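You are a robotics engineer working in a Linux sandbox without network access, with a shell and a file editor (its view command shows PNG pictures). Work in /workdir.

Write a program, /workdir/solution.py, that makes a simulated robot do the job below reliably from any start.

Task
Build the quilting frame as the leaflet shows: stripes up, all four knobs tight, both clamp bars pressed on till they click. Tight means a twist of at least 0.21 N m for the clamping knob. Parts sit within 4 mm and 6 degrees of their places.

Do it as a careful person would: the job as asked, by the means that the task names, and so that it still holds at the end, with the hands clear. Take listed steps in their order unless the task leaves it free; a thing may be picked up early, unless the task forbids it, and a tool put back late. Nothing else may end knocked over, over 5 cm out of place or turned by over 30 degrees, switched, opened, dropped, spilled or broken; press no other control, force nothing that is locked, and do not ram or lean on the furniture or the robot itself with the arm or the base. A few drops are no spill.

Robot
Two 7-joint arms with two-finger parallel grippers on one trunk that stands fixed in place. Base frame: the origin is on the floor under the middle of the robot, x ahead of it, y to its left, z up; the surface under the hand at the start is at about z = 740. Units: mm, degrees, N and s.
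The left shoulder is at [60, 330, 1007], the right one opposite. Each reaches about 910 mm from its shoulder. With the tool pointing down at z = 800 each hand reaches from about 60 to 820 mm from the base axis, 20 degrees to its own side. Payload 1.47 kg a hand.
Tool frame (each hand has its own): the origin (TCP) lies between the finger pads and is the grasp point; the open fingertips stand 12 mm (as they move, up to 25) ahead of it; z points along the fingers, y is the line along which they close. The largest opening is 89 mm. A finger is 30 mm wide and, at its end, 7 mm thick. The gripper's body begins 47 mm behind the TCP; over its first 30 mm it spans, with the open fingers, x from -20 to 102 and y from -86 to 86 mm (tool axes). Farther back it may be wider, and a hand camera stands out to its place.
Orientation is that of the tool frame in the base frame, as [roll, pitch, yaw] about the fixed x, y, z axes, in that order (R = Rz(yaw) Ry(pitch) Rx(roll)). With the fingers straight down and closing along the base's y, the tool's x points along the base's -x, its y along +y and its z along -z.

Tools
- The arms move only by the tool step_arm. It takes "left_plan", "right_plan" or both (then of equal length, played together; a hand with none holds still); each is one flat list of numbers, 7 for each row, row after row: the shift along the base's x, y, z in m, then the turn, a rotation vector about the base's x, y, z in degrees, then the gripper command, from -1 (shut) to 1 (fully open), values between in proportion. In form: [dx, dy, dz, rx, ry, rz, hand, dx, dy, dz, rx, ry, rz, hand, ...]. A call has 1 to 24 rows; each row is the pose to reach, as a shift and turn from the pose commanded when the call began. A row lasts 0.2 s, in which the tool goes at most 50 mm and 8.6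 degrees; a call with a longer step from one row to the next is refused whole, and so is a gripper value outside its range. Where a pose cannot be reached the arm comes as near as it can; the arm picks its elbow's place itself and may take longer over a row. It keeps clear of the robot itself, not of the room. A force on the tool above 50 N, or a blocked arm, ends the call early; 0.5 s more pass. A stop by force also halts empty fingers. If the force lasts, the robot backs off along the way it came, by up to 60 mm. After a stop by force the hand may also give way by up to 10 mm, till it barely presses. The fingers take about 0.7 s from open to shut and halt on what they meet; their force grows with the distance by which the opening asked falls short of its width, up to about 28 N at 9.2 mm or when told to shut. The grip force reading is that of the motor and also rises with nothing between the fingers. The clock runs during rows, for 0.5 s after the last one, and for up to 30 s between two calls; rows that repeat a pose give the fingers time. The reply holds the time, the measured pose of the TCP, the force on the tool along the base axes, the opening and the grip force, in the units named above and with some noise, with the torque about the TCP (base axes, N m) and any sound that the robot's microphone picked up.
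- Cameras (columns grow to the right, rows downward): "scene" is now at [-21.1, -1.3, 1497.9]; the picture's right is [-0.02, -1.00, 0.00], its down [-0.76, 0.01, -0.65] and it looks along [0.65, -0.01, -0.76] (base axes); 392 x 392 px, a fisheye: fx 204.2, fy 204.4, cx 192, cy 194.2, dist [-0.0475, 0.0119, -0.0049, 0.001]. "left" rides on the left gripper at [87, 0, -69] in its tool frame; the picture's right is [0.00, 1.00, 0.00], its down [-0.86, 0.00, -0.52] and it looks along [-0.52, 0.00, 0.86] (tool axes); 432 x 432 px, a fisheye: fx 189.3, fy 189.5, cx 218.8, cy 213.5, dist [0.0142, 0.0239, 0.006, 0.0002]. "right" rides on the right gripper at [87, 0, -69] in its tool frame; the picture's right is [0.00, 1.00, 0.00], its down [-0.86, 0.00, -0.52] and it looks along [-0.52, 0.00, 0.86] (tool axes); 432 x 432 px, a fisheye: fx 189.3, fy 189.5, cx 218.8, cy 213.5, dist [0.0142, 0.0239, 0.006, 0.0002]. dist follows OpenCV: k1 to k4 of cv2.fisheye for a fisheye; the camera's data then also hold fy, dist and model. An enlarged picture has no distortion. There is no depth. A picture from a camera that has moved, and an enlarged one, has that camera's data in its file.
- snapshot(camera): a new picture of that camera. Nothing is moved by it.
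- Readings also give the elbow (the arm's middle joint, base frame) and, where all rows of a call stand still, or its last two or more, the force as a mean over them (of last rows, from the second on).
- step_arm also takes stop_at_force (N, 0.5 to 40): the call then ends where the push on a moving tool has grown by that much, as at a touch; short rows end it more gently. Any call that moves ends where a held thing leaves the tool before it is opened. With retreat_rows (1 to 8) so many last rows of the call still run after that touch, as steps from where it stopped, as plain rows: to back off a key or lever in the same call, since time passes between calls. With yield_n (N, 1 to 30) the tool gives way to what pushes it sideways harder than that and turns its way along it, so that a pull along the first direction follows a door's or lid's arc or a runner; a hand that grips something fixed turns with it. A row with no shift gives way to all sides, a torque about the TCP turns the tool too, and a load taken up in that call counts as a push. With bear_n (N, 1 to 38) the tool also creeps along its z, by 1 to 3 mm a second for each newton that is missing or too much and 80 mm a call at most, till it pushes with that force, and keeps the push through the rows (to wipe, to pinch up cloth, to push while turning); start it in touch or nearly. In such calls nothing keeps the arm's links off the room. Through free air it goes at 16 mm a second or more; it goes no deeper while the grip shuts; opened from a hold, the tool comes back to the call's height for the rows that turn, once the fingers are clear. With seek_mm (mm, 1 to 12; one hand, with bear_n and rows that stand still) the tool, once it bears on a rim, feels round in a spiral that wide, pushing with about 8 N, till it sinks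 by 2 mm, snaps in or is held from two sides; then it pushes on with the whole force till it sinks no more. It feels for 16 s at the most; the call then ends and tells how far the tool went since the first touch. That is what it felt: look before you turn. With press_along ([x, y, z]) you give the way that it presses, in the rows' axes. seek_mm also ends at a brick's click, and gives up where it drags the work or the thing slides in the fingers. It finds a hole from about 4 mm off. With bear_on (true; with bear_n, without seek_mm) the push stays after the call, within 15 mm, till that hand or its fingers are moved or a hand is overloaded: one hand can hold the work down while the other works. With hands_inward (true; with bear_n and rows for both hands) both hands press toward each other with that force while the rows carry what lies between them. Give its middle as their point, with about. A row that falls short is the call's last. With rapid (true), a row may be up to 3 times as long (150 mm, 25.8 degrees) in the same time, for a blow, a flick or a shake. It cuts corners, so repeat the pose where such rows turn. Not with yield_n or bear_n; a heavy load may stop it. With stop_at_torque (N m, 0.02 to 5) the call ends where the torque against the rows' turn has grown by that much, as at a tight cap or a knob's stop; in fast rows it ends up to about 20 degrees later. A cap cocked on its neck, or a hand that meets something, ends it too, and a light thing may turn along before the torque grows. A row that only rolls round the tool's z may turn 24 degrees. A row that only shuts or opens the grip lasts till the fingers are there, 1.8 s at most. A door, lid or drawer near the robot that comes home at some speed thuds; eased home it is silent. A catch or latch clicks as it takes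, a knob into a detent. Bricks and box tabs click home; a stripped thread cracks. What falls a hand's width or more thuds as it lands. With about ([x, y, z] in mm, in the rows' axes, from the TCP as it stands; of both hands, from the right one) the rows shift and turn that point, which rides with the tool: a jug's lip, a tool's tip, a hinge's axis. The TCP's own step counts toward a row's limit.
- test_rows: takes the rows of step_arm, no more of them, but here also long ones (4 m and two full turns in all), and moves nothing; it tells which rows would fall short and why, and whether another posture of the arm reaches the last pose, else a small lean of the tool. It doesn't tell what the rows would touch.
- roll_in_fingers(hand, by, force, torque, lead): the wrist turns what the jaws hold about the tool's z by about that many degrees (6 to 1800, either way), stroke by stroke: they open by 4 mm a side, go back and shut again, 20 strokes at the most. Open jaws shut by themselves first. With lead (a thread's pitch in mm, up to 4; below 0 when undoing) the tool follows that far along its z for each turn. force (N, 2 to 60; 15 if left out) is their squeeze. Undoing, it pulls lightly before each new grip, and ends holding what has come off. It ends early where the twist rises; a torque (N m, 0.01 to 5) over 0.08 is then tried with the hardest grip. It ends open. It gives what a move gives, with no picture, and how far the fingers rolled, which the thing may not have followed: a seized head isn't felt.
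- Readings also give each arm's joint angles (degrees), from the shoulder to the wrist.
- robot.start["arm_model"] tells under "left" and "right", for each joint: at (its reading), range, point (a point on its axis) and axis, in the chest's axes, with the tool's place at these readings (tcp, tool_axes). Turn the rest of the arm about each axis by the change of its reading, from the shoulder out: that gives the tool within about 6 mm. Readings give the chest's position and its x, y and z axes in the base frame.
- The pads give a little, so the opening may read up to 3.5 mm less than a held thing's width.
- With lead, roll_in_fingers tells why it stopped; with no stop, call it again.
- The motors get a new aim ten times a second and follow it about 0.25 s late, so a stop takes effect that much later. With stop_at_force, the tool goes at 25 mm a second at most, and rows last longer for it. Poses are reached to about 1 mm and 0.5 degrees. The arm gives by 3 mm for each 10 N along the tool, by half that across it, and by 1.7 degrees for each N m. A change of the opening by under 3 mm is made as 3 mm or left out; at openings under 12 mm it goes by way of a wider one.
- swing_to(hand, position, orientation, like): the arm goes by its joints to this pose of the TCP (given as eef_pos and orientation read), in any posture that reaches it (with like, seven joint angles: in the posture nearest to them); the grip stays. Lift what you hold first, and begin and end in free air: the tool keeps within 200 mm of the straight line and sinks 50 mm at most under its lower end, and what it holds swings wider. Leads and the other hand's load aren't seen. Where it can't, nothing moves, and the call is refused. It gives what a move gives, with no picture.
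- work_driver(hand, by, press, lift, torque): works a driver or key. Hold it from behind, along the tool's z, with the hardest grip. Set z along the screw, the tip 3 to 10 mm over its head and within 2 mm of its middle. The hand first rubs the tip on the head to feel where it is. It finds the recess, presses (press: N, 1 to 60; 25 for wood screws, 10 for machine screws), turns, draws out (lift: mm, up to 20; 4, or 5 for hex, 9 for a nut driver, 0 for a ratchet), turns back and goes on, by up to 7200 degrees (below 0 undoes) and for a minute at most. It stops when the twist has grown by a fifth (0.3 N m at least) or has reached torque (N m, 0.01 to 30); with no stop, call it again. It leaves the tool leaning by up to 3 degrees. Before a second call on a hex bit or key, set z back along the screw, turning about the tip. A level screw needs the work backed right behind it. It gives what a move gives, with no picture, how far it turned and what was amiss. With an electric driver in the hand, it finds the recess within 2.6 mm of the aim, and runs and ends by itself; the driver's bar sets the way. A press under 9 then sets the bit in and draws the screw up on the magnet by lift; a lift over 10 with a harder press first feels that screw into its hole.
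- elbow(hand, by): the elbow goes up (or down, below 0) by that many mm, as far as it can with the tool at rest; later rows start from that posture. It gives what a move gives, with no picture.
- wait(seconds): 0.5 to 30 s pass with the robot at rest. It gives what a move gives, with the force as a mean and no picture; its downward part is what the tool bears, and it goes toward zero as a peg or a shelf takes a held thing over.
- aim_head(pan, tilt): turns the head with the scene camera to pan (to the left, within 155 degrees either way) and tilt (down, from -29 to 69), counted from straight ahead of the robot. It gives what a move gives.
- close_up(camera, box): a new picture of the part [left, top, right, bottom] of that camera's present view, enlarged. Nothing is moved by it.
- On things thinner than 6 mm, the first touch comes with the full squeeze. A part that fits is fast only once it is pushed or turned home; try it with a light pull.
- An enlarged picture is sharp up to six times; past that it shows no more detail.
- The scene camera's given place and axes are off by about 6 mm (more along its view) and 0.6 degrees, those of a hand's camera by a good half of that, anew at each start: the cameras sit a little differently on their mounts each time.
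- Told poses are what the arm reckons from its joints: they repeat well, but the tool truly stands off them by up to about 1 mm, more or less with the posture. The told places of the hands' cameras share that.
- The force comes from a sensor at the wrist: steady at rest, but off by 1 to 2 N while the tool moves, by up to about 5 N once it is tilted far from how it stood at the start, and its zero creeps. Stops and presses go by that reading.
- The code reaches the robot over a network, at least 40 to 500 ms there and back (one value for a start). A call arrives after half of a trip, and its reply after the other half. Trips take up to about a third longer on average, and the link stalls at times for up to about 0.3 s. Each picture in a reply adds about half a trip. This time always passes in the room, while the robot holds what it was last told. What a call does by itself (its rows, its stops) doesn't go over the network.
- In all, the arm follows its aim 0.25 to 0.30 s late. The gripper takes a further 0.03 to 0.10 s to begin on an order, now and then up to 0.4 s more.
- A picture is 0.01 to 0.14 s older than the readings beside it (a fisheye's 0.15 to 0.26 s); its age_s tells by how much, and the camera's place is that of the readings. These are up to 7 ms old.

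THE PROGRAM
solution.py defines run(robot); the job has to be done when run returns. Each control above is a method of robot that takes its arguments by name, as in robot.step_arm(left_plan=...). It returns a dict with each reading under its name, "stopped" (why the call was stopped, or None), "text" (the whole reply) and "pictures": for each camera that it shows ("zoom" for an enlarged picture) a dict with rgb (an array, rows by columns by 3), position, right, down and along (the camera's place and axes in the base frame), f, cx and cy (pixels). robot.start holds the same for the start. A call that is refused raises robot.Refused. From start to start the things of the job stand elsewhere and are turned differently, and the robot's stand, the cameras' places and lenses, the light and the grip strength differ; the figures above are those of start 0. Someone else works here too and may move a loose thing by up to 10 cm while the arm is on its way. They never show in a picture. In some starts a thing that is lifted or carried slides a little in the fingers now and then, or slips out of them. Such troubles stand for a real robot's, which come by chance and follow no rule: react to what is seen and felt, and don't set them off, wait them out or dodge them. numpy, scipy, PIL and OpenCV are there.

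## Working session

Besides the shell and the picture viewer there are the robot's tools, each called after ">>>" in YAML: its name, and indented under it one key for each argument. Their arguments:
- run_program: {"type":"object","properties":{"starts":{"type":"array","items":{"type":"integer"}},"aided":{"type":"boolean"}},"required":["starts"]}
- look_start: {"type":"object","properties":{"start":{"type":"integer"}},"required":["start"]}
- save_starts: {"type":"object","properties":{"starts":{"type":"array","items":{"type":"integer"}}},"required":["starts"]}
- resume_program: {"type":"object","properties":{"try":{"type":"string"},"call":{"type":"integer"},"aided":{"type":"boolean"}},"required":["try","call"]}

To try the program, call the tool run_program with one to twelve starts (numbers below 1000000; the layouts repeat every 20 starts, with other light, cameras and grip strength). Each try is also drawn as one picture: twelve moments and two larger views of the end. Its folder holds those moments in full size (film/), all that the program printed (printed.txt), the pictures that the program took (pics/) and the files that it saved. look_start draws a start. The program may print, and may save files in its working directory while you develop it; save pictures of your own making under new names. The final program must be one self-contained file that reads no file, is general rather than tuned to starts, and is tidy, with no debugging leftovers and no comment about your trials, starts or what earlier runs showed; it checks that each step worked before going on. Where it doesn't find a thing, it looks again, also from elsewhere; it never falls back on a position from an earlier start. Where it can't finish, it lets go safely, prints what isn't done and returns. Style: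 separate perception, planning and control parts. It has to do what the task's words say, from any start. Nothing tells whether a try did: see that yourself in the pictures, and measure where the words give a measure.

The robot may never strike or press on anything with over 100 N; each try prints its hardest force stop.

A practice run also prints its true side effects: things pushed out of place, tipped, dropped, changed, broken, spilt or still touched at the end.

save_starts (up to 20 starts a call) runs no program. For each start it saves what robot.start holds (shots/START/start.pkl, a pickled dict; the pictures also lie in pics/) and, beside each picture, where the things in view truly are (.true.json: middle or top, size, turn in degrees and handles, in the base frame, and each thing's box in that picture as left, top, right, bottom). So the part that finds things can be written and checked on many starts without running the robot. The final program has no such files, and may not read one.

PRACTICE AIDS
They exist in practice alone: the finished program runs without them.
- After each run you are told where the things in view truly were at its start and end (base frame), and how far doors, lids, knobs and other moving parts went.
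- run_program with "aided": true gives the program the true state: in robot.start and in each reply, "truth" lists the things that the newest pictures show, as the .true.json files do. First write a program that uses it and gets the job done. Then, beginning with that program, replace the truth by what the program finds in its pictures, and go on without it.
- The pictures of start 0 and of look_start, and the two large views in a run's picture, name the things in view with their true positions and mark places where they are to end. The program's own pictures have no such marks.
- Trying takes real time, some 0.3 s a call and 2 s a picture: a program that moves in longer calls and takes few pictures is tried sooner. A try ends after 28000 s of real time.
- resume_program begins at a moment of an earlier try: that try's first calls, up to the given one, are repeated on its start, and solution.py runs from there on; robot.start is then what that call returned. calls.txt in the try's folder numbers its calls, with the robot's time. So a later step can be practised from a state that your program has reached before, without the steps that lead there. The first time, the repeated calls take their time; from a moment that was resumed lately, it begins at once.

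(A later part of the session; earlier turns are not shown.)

```bash
cd /workdir; cat > solution.py <<'E'
import numpy as np, cv2
def run(robot):
    print([m for m in dir(robot) if not m.startswith('_')])
    r=robot.close_up(camera='scene',box=[185,125,280,200]); print(r['text']); print({k:{a:(b.shape if a=='rgb' else b) for a,b in v.items()} for k,v in r['pictures'].items()})
    r=robot.close_up(camera='right',box=[150,220,350,345])
    r=robot.close_up(camera='right',box=[150,220,260,345])
    r=robot.close_up(camera='right',box=[250,220,360,345])
    r=robot.close_up(camera='left',box=[140,110,300,250])
    r=robot.close_up(camera='left',box=[240,160,310,240])
    r=robot.close_up(camera='right',box=[185,15,245,65])
    r=robot.close_up(camera='right',box=[240,35,310,95])
    r=robot.step_arm(right_plan=[0,0.04,0,0,0,0,1, 0,0.08,0,0,0,0,1]); print(r['text']); print(list(r['pictures']), list(r))
    r=robot.snapshot(camera='right');print(r['text']); print(list(r['pictures']))
E
```

```text
(no output)
```

>>> run_program:
  starts: [0]
  aided: true

```text
start 0: the program ran to its end; ended at 3 s after 10 calls; force stops 0; side effects: none; picture: runs/002_start0/film.png
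truly, at the start (base frame, mm): frame base middle [473.0, -178.0, 759.0], turned -90.0 degrees; frame leg middle [533.0, 12.0, 802.0], turned -90.0 degrees; frame leg middle [533.0, -368.0, 802.0], turned -90.0 degrees; frame leg middle [458.0, 12.0, 802.0], turned -90.0 degrees; frame leg middle [458.0, -368.0, 802.0], turned -90.0 degrees; short rail middle [512.0, 65.0, 754.0], turned -177.0 degrees; striped long rail middle [428.0, 132.0, 754.0], turned 0.0 degrees; short rail middle [482.0, -416.0, 754.0], turned -1.0 degrees; striped long rail middle [428.0, -488.0, 754.0], turned 0.0 degrees; clamping knob middle [308.0, 67.0, 756.0], turned 63.0 degrees; clamping knob middle [316.0, -164.0, 756.0], turned 20.0 degrees; clamping knob middle [292.0, -227.0, 756.0], turned -34.0 degrees; clamping knob middle [254.0, -299.0, 755.0], turned -85.0 degrees; clamp bar middle [546.0, 209.0, 759.0], turned 16.0 degrees; clamp bar middle [540.0, -563.0, 760.0], turned -173.0 degrees; bar rest middle [448.0, 197.0, 755.0], turned -90.0 degrees
truly, at the end (base frame, mm): frame base middle [473.0, -178.0, 759.0], turned -90.0 degrees; frame leg middle [533.0, 12.0, 802.0], turned -90.0 degrees; frame leg middle [533.0, -368.0, 802.0], turned -90.0 degrees; frame leg middle [458.0, 12.0, 802.0], turned -90.0 degrees; frame leg middle [458.0, -368.0, 802.0], turned -90.0 degrees; short rail middle [512.0, 65.0, 754.0], turned -177.0 degrees; striped long rail middle [428.0, 132.0, 754.0], turned 0.0 degrees; short rail middle [482.0, -416.0, 754.0], turned -1.0 degrees; striped long rail middle [428.0, -488.0, 754.0], turned 0.0 degrees; clamping knob middle [308.0, 67.0, 756.0], turned 63.0 degrees; clamping knob middle [316.0, -164.0, 756.0], turned 20.0 degrees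; clamping knob middle [292.0, -227.0, 756.0], turned -34.0 degrees; clamping knob middle [254.0, -299.0, 755.0], turned -85.0 degrees; clamp bar middle [546.0, 209.0, 759.0], turned 16.0 degrees; clamp bar middle [540.0, -563.0, 760.0], turned -173.0 degrees; bar rest middle [448.0, 197.0, 755.0], turned -90.0 degrees
['Refused', 'start']
3.66 times; it has an f, cx and cy of its own
{'zoom': {'position': array([-2.1100e+01, -1.3000e+00,  1.4979e+03]), 'right': array([-0.0154, -0.9999,  0.    ]), 'down': array([-0.7636,  0.0118, -0.6456]), 'along': array([ 0.6456, -0.01  , -0.7636]), 'f': 747.8, 'cx': 26.5, 'cy': 328.0, 'age_s': 0.232, 'rgb': (392, 392, 3)}}
time_s: 3.1
left_eef_pos: [452.4, 97.8, 1022.8]
left_orientation: [180.0, 0.1, 180.0]
left_ft_force: [-0.2, -0.2, 0.1]
left_wrist_torque: [0.02, -0.02, 0.0]
left_opening: 88.8
left_gripper_force: 0.1
left_joint angles: [27.3, -4.3, 3.2, 112.6, 0.2, 71.7, -149.5]
left_elbow: [85.0, 313.9, 1302.9]
right_eef_pos: [467.4, -211.0, 1033.7]
right_orientation: [-179.8, 0.0, -180.0]
right_ft_force: [-0.1, -0.3, 0.3]
right_wrist_torque: [0.02, -0.03, 0.01]
right_opening: 88.8
right_gripper_force: 0.0
right_joint angles: [71.4, -16.8, -48.7, 116.8, -13.1, 74.9, -152.5]
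right_elbow: [80.9, -391.1, 1297.9]
right joints allow a turn about the tool's z of: [330.0, -60.0]
chest position: [-0.1, -0.2, 1006.9]
chest axes: [[1.0, 0.0, 0.0], [0.0, 1.0, 0.0001], [0.0, -0.0001, 1.0]]
head pan, tilt: [-0.9, 49.8]
[] ['stopped', 'text', 'time_s', 'left_eef_pos', 'left_orientation', 'left_ft_force', 'left_wrist_torque', 'left_opening', 'left_gripper_force', 'left_joint angles', 'left_elbow', 'right_eef_pos', 'right_orientation', 'right_ft_force', 'right_wrist_torque', 'right_opening', 'right_gripper_force', 'right_joint angles', 'right_elbow', "right joints allow a turn about the tool's z of", 'chest position', 'chest axes', 'head pan, tilt', 'truth', 'pictures']
taken
['right']
```

```bash
cd /workdir; ls -R runs/002_start0; cat runs/002_start0/calls.txt; cat runs/002_start0/pics/001*.json; python3 - <<'E'
import cv2,glob,numpy as np
f=sorted(glob.glob('/workdir/runs/002_start0/pics/*zoom*.png'));print(f)
ims=[cv2.resize(cv2.imread(x),(640,640),interpolation=cv2.INTER_CUBIC) for x in f]
for i in (1,2,3): ims[i]=ims[i][::-1,::-1]
cv2.imwrite('/workdir/m0.png',np.vstack([np.hstack(ims[0:2]),np.hstack([ims[3],ims[2]])]))
cv2.imwrite('/workdir/m1.png',np.vstack([np.hstack(ims[4:6]),np.hstack(ims[6:8])]))
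E
```

```text
runs/002_start0:
calls.txt
film
film.png
pics
printed.txt
solution.py

runs/002_start0/film:
00_0s.png
01_0s.png
02_0s.png
03_0s.png
04_0s.png
05_0s.png
06_3s.png
07_3s.png
08_3s.png
09_3s.png
10_3s.png
11_3s.png

runs/002_start0/pics:
000_left.json
000_left.png
000_right.json
000_right.png
000_scene.json
000_scene.png
001_zoom.json
001_zoom.png
002_zoom.json
002_zoom.png
003_zoom.json
003_zoom.png
004_zoom.json
004_zoom.png
005_zoom.json
005_zoom.png
006_zoom.json
006_zoom.png
007_zoom.json
007_zoom.png
008_zoom.json
008_zoom.png
010_right.json
010_right.png
1 0.1 s close_up
2 0.3 s close_up
3 0.6 s close_up
4 0.9 s close_up
5 1.1 s close_up
6 1.4 s close_up
7 1.7 s close_up
8 1.9 s close_up
9 3.1 s step_arm
10 3.3 s snapshot
{"position": [-21.1, -1.3, 1497.9], "right": [-0.0154, -0.9999, 0.0], "down": [-0.7636, 0.0118, -0.6456], "along": [0.6456, -0.01, -0.7636], "f": 747.8, "cx": 26.5, "cy": 328.0, "age_s": 0.232}['/workdir/runs/002_start0/pics/001_zoom.png', '/workdir/runs/002_start0/pics/002_zoom.png', '/workdir/runs/002_start0/pics/003_zoom.png', '/workdir/runs/002_start0/pics/004_zoom.png', '/workdir/runs/002_start0/pics/005_zoom.png', '/workdir/runs/002_start0/pics/006_zoom.png', '/workdir/runs/002_start0/pics/007_zoom.png', '/workdir/runs/002_start0/pics/008_zoom.png']
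```

View /workdir/m0.png

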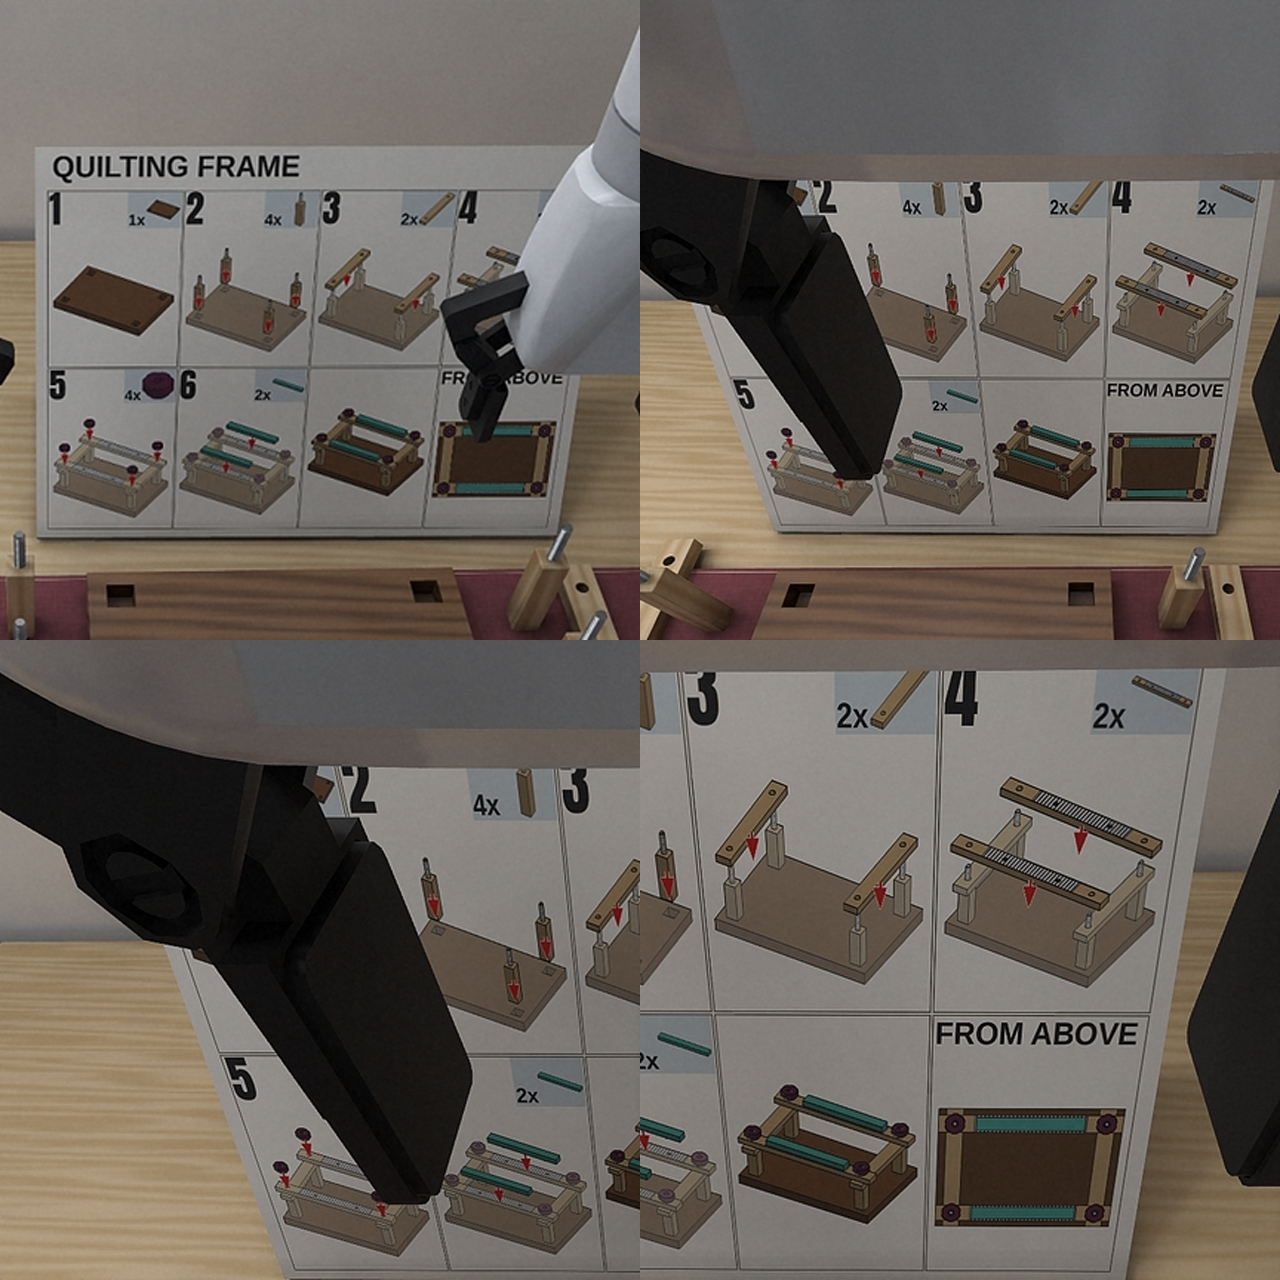

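View /workdir/m1.png

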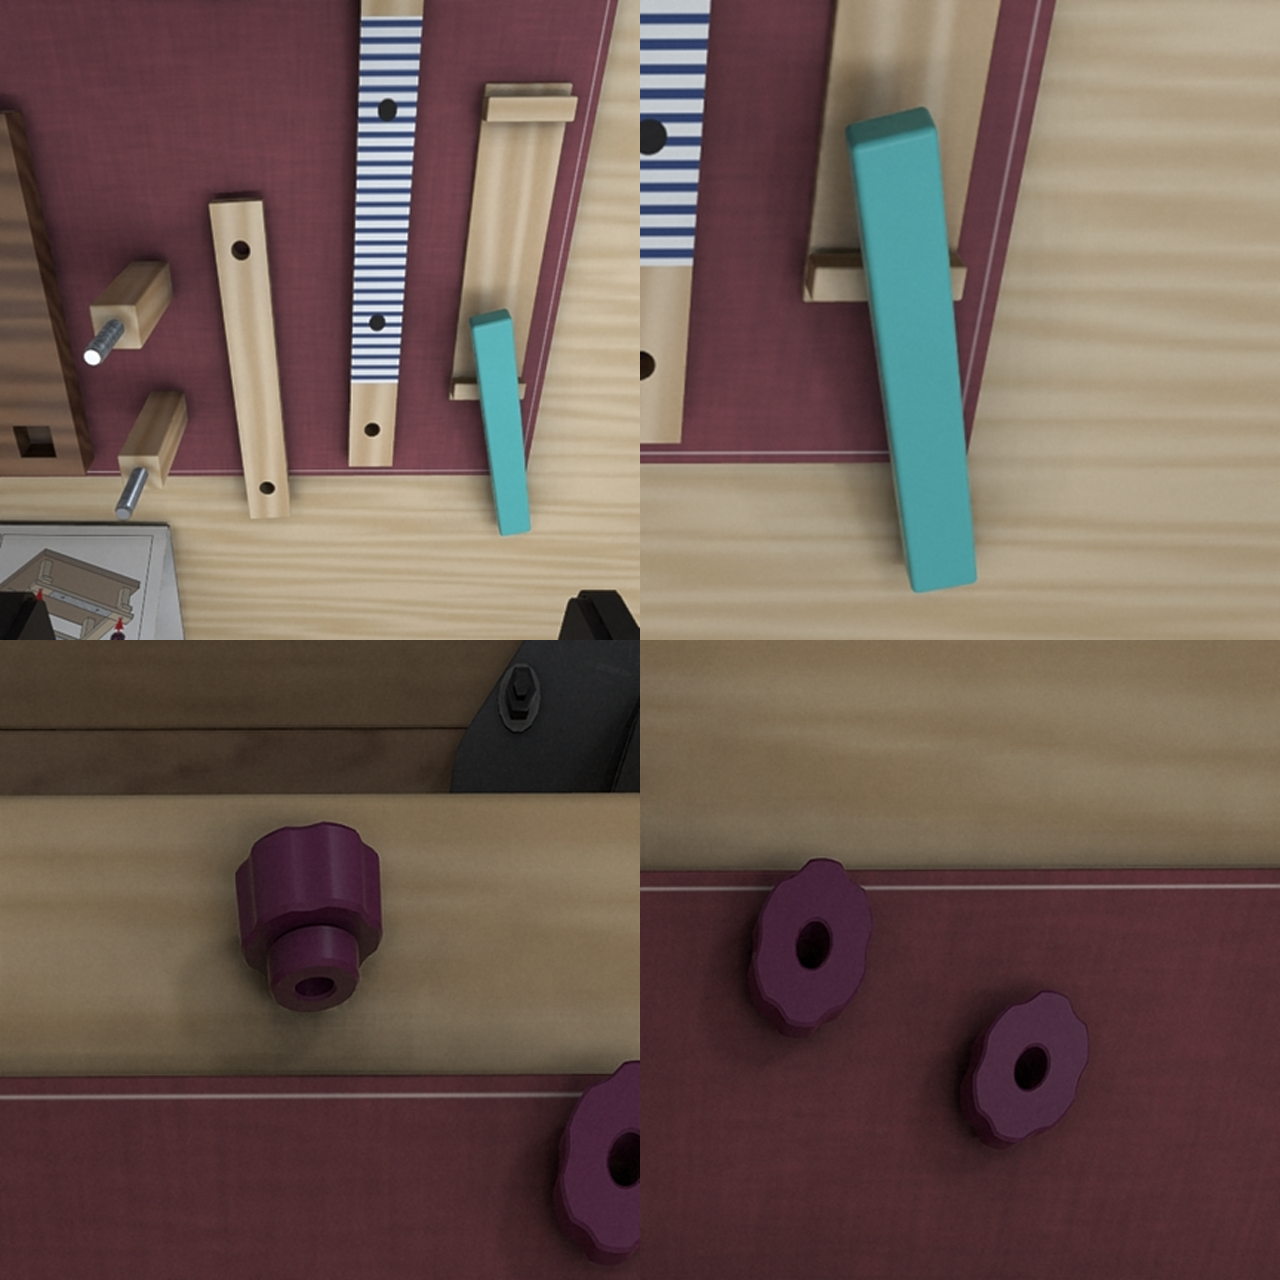

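View /workdir/runs/002_start0/film.png

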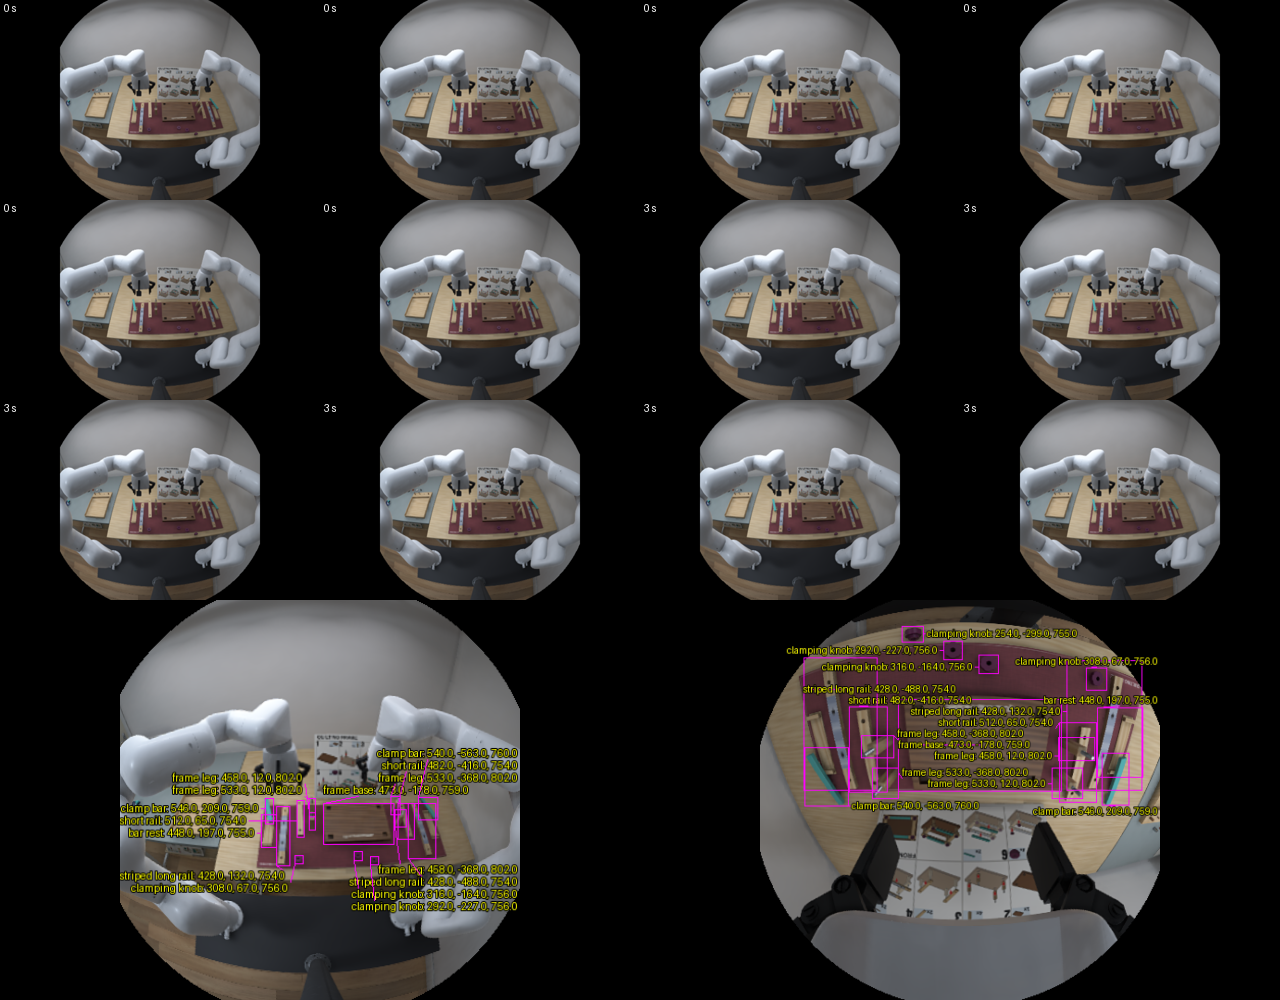

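```bash
cd /workdir; for i in 2 3 4 5 6 7 8; do python3 -c "
import json,cv2;j=json.load(open('runs/002_start0/pics/00${i}_zoom.json'));print(j['f'],j['cx'],j['cy'],j['along'],cv2.imread('runs/002_start0/pics/00${i}_zoom.png').shape)"; done; pip list 2>/dev/null; which gcc g++
python3 - <<'E'
import pickle
for s in range(20):
    st=pickle.load(open(f'/workdir/shots/{s}/start.pkl','rb'))
    p=st['pictures']
    print(s,[(p[c]['f'],p[c]['cx'],p[c]['cy'],p[c]['rgb'].shape[0]) for c in p], st['left_orientation'],st['right_orientation'],st['left_joint angles'],st['right_joint angles'])
E
```

```text
302.1 135.6 62.3 [0.518, 0.0, -0.8554] (432, 432, 3)
524.5 265.3 -18.1 [0.5179, -0.0001, -0.8554] (432, 432, 3)
441.8 -61.3 -15.6 [0.5179, -0.0001, -0.8554] (432, 432, 3)
434.9 212.2 310.6 [0.519, 0.0007, -0.8547] (432, 432, 3)
928.9 -84.5 290.8 [0.519, 0.0008, -0.8547] (432, 432, 3)
698.9 237.5 1109.0 [0.5179, 0.0001, -0.8554] (432, 432, 3)
612.5 -46.2 870.5 [0.5179, 0.0001, -0.8554] (432, 432, 3)
0 [(204.2, 192.0, 194.2, 392), (189.3, 218.8, 213.5, 432), (189.3, 218.8, 213.5, 432)] [180.0, 0.1, 180.0] [-180.0, 0.0, -179.9] [27.3, -4.3, 3.2, 112.6, 0.2, 71.7, -149.5] [66.9, -23.9, -51.8, 119.3, -19.1, 76.7, -157.9]
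1 [(204.2, 192.0, 194.2, 392), (189.3, 218.8, 213.5, 432), (189.3, 218.8, 213.5, 432)] [-180.0, 0.0, -180.0] [-180.0, 0.0, 180.0] [40.5, -7.0, -11.7, 120.2, -1.5, 66.6, -150.5] [78.2, -34.7, -44.6, 120.2, -23.6, 86.4, -139.1]
2 [(204.2, 192.0, 194.2, 392), (189.3, 218.8, 213.5, 432), (189.3, 218.8, 213.5, 432)] [-179.9, 0.1, -179.9] [180.0, 0.0, -179.9] [37.2, -11.3, 1.7, 111.8, 0.4, 79.3, -141.1] [73.7, -42.0, -41.5, 124.6, -26.4, 89.4, -139.4]
3 [(204.2, 192.0, 194.2, 392), (189.3, 218.8, 213.5, 432), (189.3, 218.8, 213.5, 432)] [180.0, 0.0, -179.9] [179.9, 0.0, -180.0] [66.4, -39.2, -37.3, 124.1, -22.6, 89.1, -143.7] [35.7, -9.7, 3.7, 105.6, 0.7, 84.0, -140.7]
4 [(204.2, 192.0, 194.2, 392), (189.3, 218.8, 213.5, 432), (189.3, 218.8, 213.5, 432)] [180.0, 0.0, -180.0] [-180.0, 0.1, -179.9] [76.2, -30.3, -54.3, 125.1, -25.1, 75.1, -147.2] [42.2, -7.8, -13.2, 118.0, -1.9, 69.5, -150.4]
5 [(204.2, 192.0, 194.2, 392), (189.3, 218.8, 213.5, 432), (189.3, 218.8, 213.5, 432)] [-180.0, -0.1, -179.9] [180.0, 0.0, -180.0] [38.7, -17.4, -15.1, 124.9, -4.6, 72.0, -154.2] [95.4, -46.1, -60.1, 124.3, -38.9, 84.5, -130.5]
6 [(204.2, 192.0, 194.2, 392), (189.3, 218.8, 213.5, 432), (189.3, 218.8, 213.5, 432)] [180.0, 0.1, 180.0] [180.0, 0.0, -180.0] [46.6, -32.6, -24.5, 121.4, -12.9, 88.7, -154.1] [37.5, -7.4, 3.8, 111.9, 0.5, 75.4, -138.8]
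7 [(204.2, 192.0, 194.2, 392), (189.3, 218.8, 213.5, 432), (189.3, 218.8, 213.5, 432)] [179.8, 0.2, 179.9] [-180.0, 0.1, -179.9] [88.1, -30.5, -65.1, 122.0, -28.9, 74.1, -145.1] [83.4, -17.1, -49.4, 113.1, -13.2, 78.4, -142.1]
8 [(204.2, 192.0, 194.2, 392), (189.3, 218.8, 213.5, 432), (189.3, 218.8, 213.5, 432)] [-180.0, 0.0, -179.9] [-180.0, 0.0, -179.9] [39.1, -15.5, -13.8, 114.2, -3.7, 80.9, -153.6] [58.9, -24.4, -20.9, 118.1, -8.5, 85.0, -139.5]
9 [(204.2, 192.0, 194.2, 392), (189.3, 218.8, 213.5, 432), (189.3, 218.8, 213.5, 432)] [180.0, 0.0, -180.0] [180.0, 0.0, -179.9] [43.4, -17.0, -6.5, 113.9, -1.9, 83.0, -142.6] [77.7, -36.6, -43.7, 120.1, -24.4, 88.3, -139.1]
10 [(204.2, 192.0, 194.2, 392), (189.3, 218.8, 213.5, 432), (189.3, 218.8, 213.5, 432)] [-179.9, 0.0, -180.0] [180.0, 0.1, -180.0] [37.7, -22.8, -16.6, 127.6, -6.5, 74.4, -155.9] [59.2, -24.7, -21.3, 119.3, -8.8, 83.9, -139.3]
11 [(204.2, 192.0, 194.2, 392), (189.3, 218.8, 213.5, 432), (189.3, 218.8, 213.5, 432)] [-179.8, -0.1, -179.9] [-180.0, 0.1, -180.0] [39.8, -10.4, -12.9, 122.5, -2.3, 67.6, -151.9] [85.1, -23.9, -50.3, 115.6, -18.5, 80.6, -139.5]
12 [(204.2, 192.0, 194.2, 392), (189.3, 218.8, 213.5, 432), (189.3, 218.8, 213.5, 432)] [180.0, 0.2, -179.9] [180.0, 0.0, -180.0] [70.7, -24.4, -41.8, 124.8, -16.7, 74.4, -143.7] [30.3, -5.0, -0.1, 112.9, 0.0, 72.1, -149.9]
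13 [(204.2, 192.0, 194.2, 392), (189.3, 218.8, 213.5, 432), (189.3, 218.8, 213.5, 432)] [-180.0, 0.0, 180.0] [-179.9, 0.0, -179.7] [51.4, -18.2, -13.5, 112.9, -4.2, 84.9, -141.0] [80.7, -43.7, -46.2, 116.3, -30.3, 96.3, -140.2]
14 [(204.2, 192.0, 194.2, 392), (189.3, 218.8, 213.5, 432), (189.3, 218.8, 213.5, 432)] [-180.0, 0.0, -179.9] [-179.9, 0.1, -180.0] [62.9, -19.0, -39.2, 111.1, -11.9, 84.0, -153.5] [81.9, -30.8, -48.8, 122.6, -23.1, 79.8, -138.2]
15 [(204.2, 192.0, 194.2, 392), (189.3, 218.8, 213.5, 432), (189.3, 218.8, 213.5, 432)] [-180.0, -0.1, -180.0] [-179.9, 0.0, -179.9] [68.2, -21.6, -44.1, 116.6, -15.0, 79.7, -151.1] [84.2, -26.6, -50.0, 118.9, -20.5, 79.6, -138.8]
16 [(204.2, 192.0, 194.2, 392), (189.3, 218.8, 213.5, 432), (189.3, 218.8, 213.5, 432)] [-179.9, 0.0, -179.9] [-180.0, 0.0, -180.0] [39.2, -14.9, -13.7, 113.8, -3.5, 80.7, -153.4] [81.6, -27.5, -48.8, 121.5, -20.8, 78.2, -139.4]
17 [(204.2, 192.0, 194.2, 392), (189.3, 218.8, 213.5, 432), (189.3, 218.8, 213.5, 432)] [180.0, 0.0, -180.0] [180.0, -0.1, -179.8] [39.4, -12.0, -13.4, 124.3, -3.1, 67.4, -152.5] [73.3, -20.4, -58.4, 120.1, -18.2, 71.9, -157.7]
18 [(204.2, 192.0, 194.2, 392), (189.3, 218.8, 213.5, 432), (189.3, 218.8, 213.5, 432)] [180.0, 0.0, 180.0] [-180.0, 0.0, -179.8] [75.0, -43.5, -43.0, 126.8, -28.1, 88.2, -138.1] [31.2, 1.5, 3.7, 103.4, -0.1, 75.2, -145.2]
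19 [(204.2, 192.0, 194.2, 392), (189.3, 218.8, 213.5, 432), (189.3, 218.8, 213.5, 432)] [180.0, 0.0, -179.9] [-180.0, -0.1, -179.8] [44.9, -8.2, -16.4, 120.2, -2.5, 67.7, -150.3] [78.7, -34.8, -44.1, 117.9, -23.4, 88.8, -139.4]which: no gcc in (/usr/local/sbin:/usr/local/bin:/usr/sbin:/usr/bin:/sbin:/bin)
which: no g++ in (/usr/local/sbin:/usr/local/bin:/usr/sbin:/usr/bin:/sbin:/bin)
```

```bash
mkdir -p /workdir/dev; cd /workdir; cat > dev/util.py <<'E'
import json,glob,cv2,numpy as np,pickle,os
def loadpic(p):
    j=json.load(open(p[:-4]+'.json')); j['rgb']=cv2.imread(p)[:,:,::-1].copy()
    for k in('position','right','down','along'): j[k]=np.array(j[k],float)
    return j
def ray(j,u,v):
    x=(u-j['cx'])/j['f']; y=(v-j['cy'])/j.get('fy',j['f'])
    if j.get('model')=='fisheye':
        x,y=cv2.fisheye.undistortPoints(np.array([[[x,y]]],float),np.eye(3),np.array(j['dist']))[0,0]
    return j['right']*x+j['down']*y+j['along']
def onz(j,u,v,z):
    d=ray(j,u,v); return j['position']+d*(z-j['position'][2])/d[2]
def montage(ims,out,cols=3,size=None):
    ims=[cv2.imread(i) if isinstance(i,str) else i for i in ims]
    if size: ims=[cv2.resize(i,(size,int(size*i.shape[0]/i.shape[1])),interpolation=cv2.INTER_CUBIC if size>i.shape[1] else cv2.INTER_AREA) for i in ims]
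    H=max(i.shape[0] for i in ims);W=max(i.shape[1] for i in ims)
    ims=[np.pad(i,((0,H-i.shape[0]),(0,W-i.shape[1]),(0,0))) for i in ims]
    while len(ims)%cols: ims.append(ims[0]*0)
    cv2.imwrite(out,np.vstack([np.hstack(ims[i:i+cols]) for i in range(0,len(ims),cols)]))
E
cat > dev/mont.py <<'E'
import sys,glob,cv2
from util import *
# mont.py run cols size idx...
run=glob.glob(f'/workdir/runs/{sys.argv[1]}*')[0]; cols=int(sys.argv[2]); size=int(sys.argv[3])
fs=sorted(glob.glob(run+'/pics/*.png'))
if len(sys.argv)>4:
    sel=[]
    for a in sys.argv[4:]:
        lo,hi=(a.split('-')+[a])[:2]
        sel+=[f for f in fs if int(lo)<=int(os.path.basename(f).split('_')[0])<=int(hi)]
    fs=sel
else: fs=[f for f in fs if not os.path.basename(f).startswith('000')]
ims=[]
for f in fs:
    i=cv2.resize(cv2.imread(f),(size,size),interpolation=cv2.INTER_CUBIC if size>432 else cv2.INTER_AREA); cv2.putText(i,os.path.basename(f)[:-4],(3,14),0,0.5,(0,255,255),1); ims.append(i)
montage(ims,'/workdir/m0.png',cols)
E
cd dev; python3 - <<'E'
from util import *
j=loadpic('/workdir/runs/002_start0/pics/005_zoom.png');s=432/640
for n,u,v,z in [('sh1',240,250,760),('sh2',267,488,760),('lg1',387,109,760),('lg2',377,322,760),('lg3',372,429,760),('end',371,466,760),('st1',392,17,760),('st2',374,382,760),('sock',14,426,770),('sock',50,426,770),('sock',56,457,770),('sock',20,457,770),('corner',87,474,770)]:
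    print(n,onz(j,u*s,v*s,z).round(1))
E
```

```text
sh1 [443.5  60.6 760. ]
sh2 [587.3  68.8 760. ]
lg1 [381.1 130.9 760. ]
lg2 [481.  131.5 760. ]
lg3 [545.8 131.8 760. ]
end [571.3 132.4 760. ]
st1 [346.7 131.1 760. ]
st2 [515.8 131.5 760. ]
sock [538.4 -72.  770. ]
sock [538.4 -51.6 770. ]
sock [558.9 -52.5 770. ]
sock [558.9 -73.4 770. ]
corner [570.6 -36.6 770. ]
```

```bash
cd /workdir; cat > dev/x0.py <<'E'
import numpy as np, cv2, pickle, time, os
from scipy.spatial.transform import Rotation as Rot
def Rz(a): return Rot.from_euler('z',a,degrees=True).as_matrix()
def Rx(a): return Rot.from_euler('x',a,degrees=True).as_matrix()
def Ry(a): return Rot.from_euler('y',a,degrees=True).as_matrix()
DOWN=np.diag([-1.,1,-1])
def down(psi,pitch=0): return Rz(psi)@DOWN@Ry(pitch)
LOG=[]
class Arm:
    def __init__(s,robot,side,state):
        s.robot=robot;s.side=side;s.st=state;s.g=s.opening if s.st['r'][side+'_gripper_force']<5 else 0
    @property
    def r(s): return s.st['r']
    @property
    def p(s): return np.array(s.r[s.side+'_eef_pos'],float)
    @property
    def R(s): return Rot.from_euler('xyz',s.r[s.side+'_orientation'],degrees=True).as_matrix()
    @property
    def opening(s): return s.r[s.side+'_opening']
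    def show(s,tag=''):
        r=s.r;d=s.side
        extra=[l for l in r['text'].split('\n') if not l.startswith(('time_s','left_','right_','chest','head','left joints','right joints'))]
        print(tag,d[0],'t',r['time_s'],r[d+'_eef_pos'],r[d+'_orientation'],'F',r[d+'_ft_force'],'T',r[d+'_wrist_torque'],'op',r[d+'_opening'],r[d+'_gripper_force'],'STOP:'+str(r['stopped']) if r['stopped'] else '',extra or '')
    def rows(s,rows,**kw):
        flat=[]
        for d,w,g in rows: flat+=[*(np.array(d)/1000),*w,float(np.clip(g/44.5-1,-1,1))]
        s.st['r']=s.robot.step_arm(**{s.side+'_plan':[float(x) for x in flat]},**kw); return s.r
    def go(s,p=None,R=None,g=None,step=45,hold=1,**kw):
        if g is not None: s.g=g
        p=s.p if p is None else np.array(p,float); R=s.R if R is None else R
        while True:
            d=p-s.p; w=Rot.from_matrix(R@s.R.T).as_rotvec(degrees=True)
            n=max(1,int(np.ceil(max(np.linalg.norm(d)/step,np.linalg.norm(w)/8.4))))
            m=min(n,24-hold)
            s.rows([(d*k/n,w*k/n,s.g) for k in list(range(1,m+1))+[m]*hold],**kw)
            if m==n or s.r['stopped']: return s.r
    def rel(s,d,n=1,w=(0,0,0),hold=0,**kw):
        return s.rows([(np.array(d)*k/n,np.array(w)*k/n,s.g) for k in list(range(1,n+1))+[n]*hold],**kw)
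    def grip(s,g):
        s.g=g; return s.rows([((0,0,0),(0,0,0),g)])
    def call(s,name,**kw):
        s.st['r']=getattr(s.robot,name)(hand=s.side,**kw); return s.r
    def snap(s,tag=''):
        r=s.robot.snapshot(camera=s.side); pic=r['pictures'][s.side]; s.pic=pic
        LOG.append(dict(tag=tag,side=s.side,p=s.p,R=s.R,pic=pic,truth=r.get('truth'),opening=s.opening)); return r
    def zoom(s,box,tag=''):
        r=s.robot.close_up(camera=s.side,box=[int(b) for b in box]); pic=r['pictures']['zoom']
        LOG.append(dict(tag=tag,side=s.side,p=s.p,R=s.R,pic=pic,truth=r.get('truth'),box=box,opening=s.opening)); return r
    def zoom_at(s,P,rad,tag=''):
        q=s.R.T@(np.array(P)-s.p)-[87,0,-69]
        c=np.array([q[1],q@[-.855,0,-.519],q@[-.519,0,.855]])
        th=np.arctan2(np.hypot(c[0],c[1]),c[2]); uv=c[:2]/max(np.hypot(c[0],c[1]),1e-9)*th*(1+.0142*th**2+.0239*th**4)*189.3+[218.8,213.5]
        h=max(20,189.3*np.arctan(rad/np.linalg.norm(c)))
        return s.zoom(np.clip([uv[0]-h,uv[1]-h,uv[0]+h,uv[1]+h],0,431),tag)
def arms(robot):
    st={'r':robot.start}; return Arm(robot,'left',st),Arm(robot,'right',st)
def save(): pickle.dump(LOG,open('log.pkl','wb'))
E
cat > dev/e1.py <<'E'
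def run(robot):
    L,R=arms(robot)
    print(os.getcwd(), os.listdir('.'))
    B=np.array([473,-178,770.])
    L.go([330,330,1050]);L.show()
    t=time.time()
    for psi,off,z in [(0,(0,0),930),(0,(-60,-80),900),(-45,(0,0),930),(-90,(-30,0),930),(-135,(-40,0),950),(-180,(-90,0),950),(-90,(-20,-80),900),(40,(0,0),930),(0,(0,0),1000)]:
        R.go([B[0]+off[0],B[1]+off[1],z],down(psi));R.show(psi); print(R.r['right_joint angles'],R.r["right joints allow a turn about the tool's z of"])
        R.snap()
        for a,b in ((1,1),(1,-1),(-1,1),(-1,-1)):
            R.zoom_at(B+[72*a,115*b,0],40,f'sock{a}{b}')
    print(time.time()-t)
    save()
E
cat dev/x0.py dev/e1.py > solution.py
```

```text
(no output)
```

>>> run_program:
  starts: [0]
  aided: true

```text
start 0: the program ran to its end; ended at 35 s after 55 calls; force stops 0; side effects: none; picture: runs/003_start0/film.png
truly, at the start (base frame, mm): frame base middle [473.0, -178.0, 759.0], turned -90.0 degrees; frame leg middle [533.0, 12.0, 802.0], turned -90.0 degrees; frame leg middle [533.0, -368.0, 802.0], turned -90.0 degrees; frame leg middle [458.0, 12.0, 802.0], turned -90.0 degrees; frame leg middle [458.0, -368.0, 802.0], turned -90.0 degrees; short rail middle [512.0, 65.0, 754.0], turned -177.0 degrees; striped long rail middle [428.0, 132.0, 754.0], turned 0.0 degrees; short rail middle [482.0, -416.0, 754.0], turned -1.0 degrees; striped long rail middle [428.0, -488.0, 754.0], turned 0.0 degrees; clamping knob middle [308.0, 67.0, 756.0], turned 63.0 degrees; clamping knob middle [316.0, -164.0, 756.0], turned 20.0 degrees; clamping knob middle [292.0, -227.0, 756.0], turned -34.0 degrees; clamping knob middle [254.0, -299.0, 755.0], turned -85.0 degrees; clamp bar middle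 [546.0, 209.0, 759.0], turned 16.0 degrees; clamp bar middle [540.0, -563.0, 760.0], turned -173.0 degrees; bar rest middle [448.0, 197.0, 755.0], turned -90.0 degrees
truly, at the end (base frame, mm): frame base middle [473.0, -178.0, 759.0], turned -90.0 degrees; frame leg middle [533.0, 12.0, 802.0], turned -90.0 degrees; frame leg middle [533.0, -368.0, 802.0], turned -90.0 degrees; frame leg middle [458.0, 12.0, 802.0], turned -90.0 degrees; frame leg middle [458.0, -368.0, 802.0], turned -90.0 degrees; short rail middle [512.0, 65.0, 754.0], turned -177.0 degrees; striped long rail middle [428.0, 132.0, 754.0], turned 0.0 degrees; short rail middle [482.0, -416.0, 754.0], turned -1.0 degrees; striped long rail middle [428.0, -488.0, 754.0], turned 0.0 degrees; clamping knob middle [308.0, 67.0, 756.0], turned 63.0 degrees; clamping knob middle [316.0, -164.0, 756.0], turned 20.0 degrees; clamping knob middle [292.0, -227.0, 756.0], turned -34.0 degrees; clamping knob middle [254.0, -299.0, 755.0], turned -85.0 degrees; clamp bar middle [546.0, 209.0, 759.0], turned 16.0 degrees; clamp bar middle [540.0, -563.0, 760.0], turned -173.0 degrees; red project board middle [428.0, -178.0, 744.0], turned -90.0 degrees
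/workdir/runs/003_start0 ['.link', 'solution.py', 'printed.txt', 'pics']
 l t 2.0 [329.9, 329.7, 1049.5] [180.0, 0.1, -179.9] F [-0.2, 0.2, 0.3] T [-0.02, -0.03, 0.01] op 88.8 0.0  
0 r t 3.8 [472.8, -178.4, 929.6] [-179.9, 0.0, -179.9] F [0.0, 0.0, 0.0] T [0.0, 0.0, 0.0] op 88.8 0.0  
[75.7, -5.5, -54.4, 126.9, -5.4, 56.5, -155.7] [330.0, -60.0]
0 r t 6.5 [413.0, -257.7, 900.4] [179.9, 0.0, 179.8] F [-0.4, 0.2, 0.2] T [-0.03, -0.05, 0.0] op 88.8 0.1  
[64.7, -25.4, -51.1, 144.2, -24.0, 54.9, -149.0] [340.0, -50.0]
-45 r t 9.9 [472.8, -178.0, 929.9] [179.9, 0.2, 135.2] F [-0.1, 0.1, 0.3] T [-0.01, -0.02, 0.0] op 88.8 0.0  
[67.7, -4.9, -46.5, 127.1, -4.4, 56.2, -111.5] [280.0, -60.0]
-90 r t 13.3 [442.8, -178.2, 930.6] [-180.0, 0.0, 89.9] F [-0.1, 0.1, 0.1] T [-0.02, -0.01, 0.0] op 88.8 0.1  
[61.9, -11.0, -38.8, 132.5, -8.3, 56.4, -61.6] [240.0, -150.0]
-135 r t 16.8 [433.0, -177.7, 949.0] [-179.9, -0.2, 44.9] F [0.0, 0.2, 0.0] T [-0.04, 0.01, 0.02] op 88.8 0.1  
[57.7, -14.0, -33.6, 132.2, -8.7, 59.7, -15.6] [190.0, -200.0]
-180 r t 20.1 [383.6, -178.2, 950.6] [179.8, 0.0, 0.1] F [-0.2, 0.1, 0.1] T [-0.02, -0.02, 0.0] op 88.8 0.1  
[50.8, -22.6, -23.5, 140.1, -10.3, 61.2, 33.8] [150.0, -250.0]
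-90 r t 24.6 [453.4, -258.1, 899.5] [-179.6, 0.2, 89.8] F [0.0, 0.0, 0.1] T [-0.01, 0.0, 0.0] op 88.8 0.1  
[62.5, -12.5, -50.8, 137.0, -12.4, 52.0, -69.7] [250.0, -140.0]
40 r t 30.0 [472.1, -177.8, 930.0] [179.7, -0.3, -139.9] F [-0.4, -0.1, 0.2] T [0.03, -0.04, -0.01] op 88.8 0.0  
[108.8, -28.9, -80.5, 125.0, -31.6, 64.3, -175.4] [360.0, -20.0]
0 r t 33.2 [472.9, -178.0, 1000.2] [-179.9, 0.3, -179.9] F [-0.2, 0.1, 0.0] T [-0.01, -0.03, 0.0] op 88.8 0.1  
[98.8, -23.7, -68.8, 118.2, -23.5, 72.2, -140.9] [330.0, -60.0]
41.32443690299988
```

```bash
cd /workdir; ls runs/*3_start0; cd dev; python3 mont.py 003 5 280 1-20
```

```text
calls.txt
film
film.png
log.pkl
pics
printed.txt
solution.py
```

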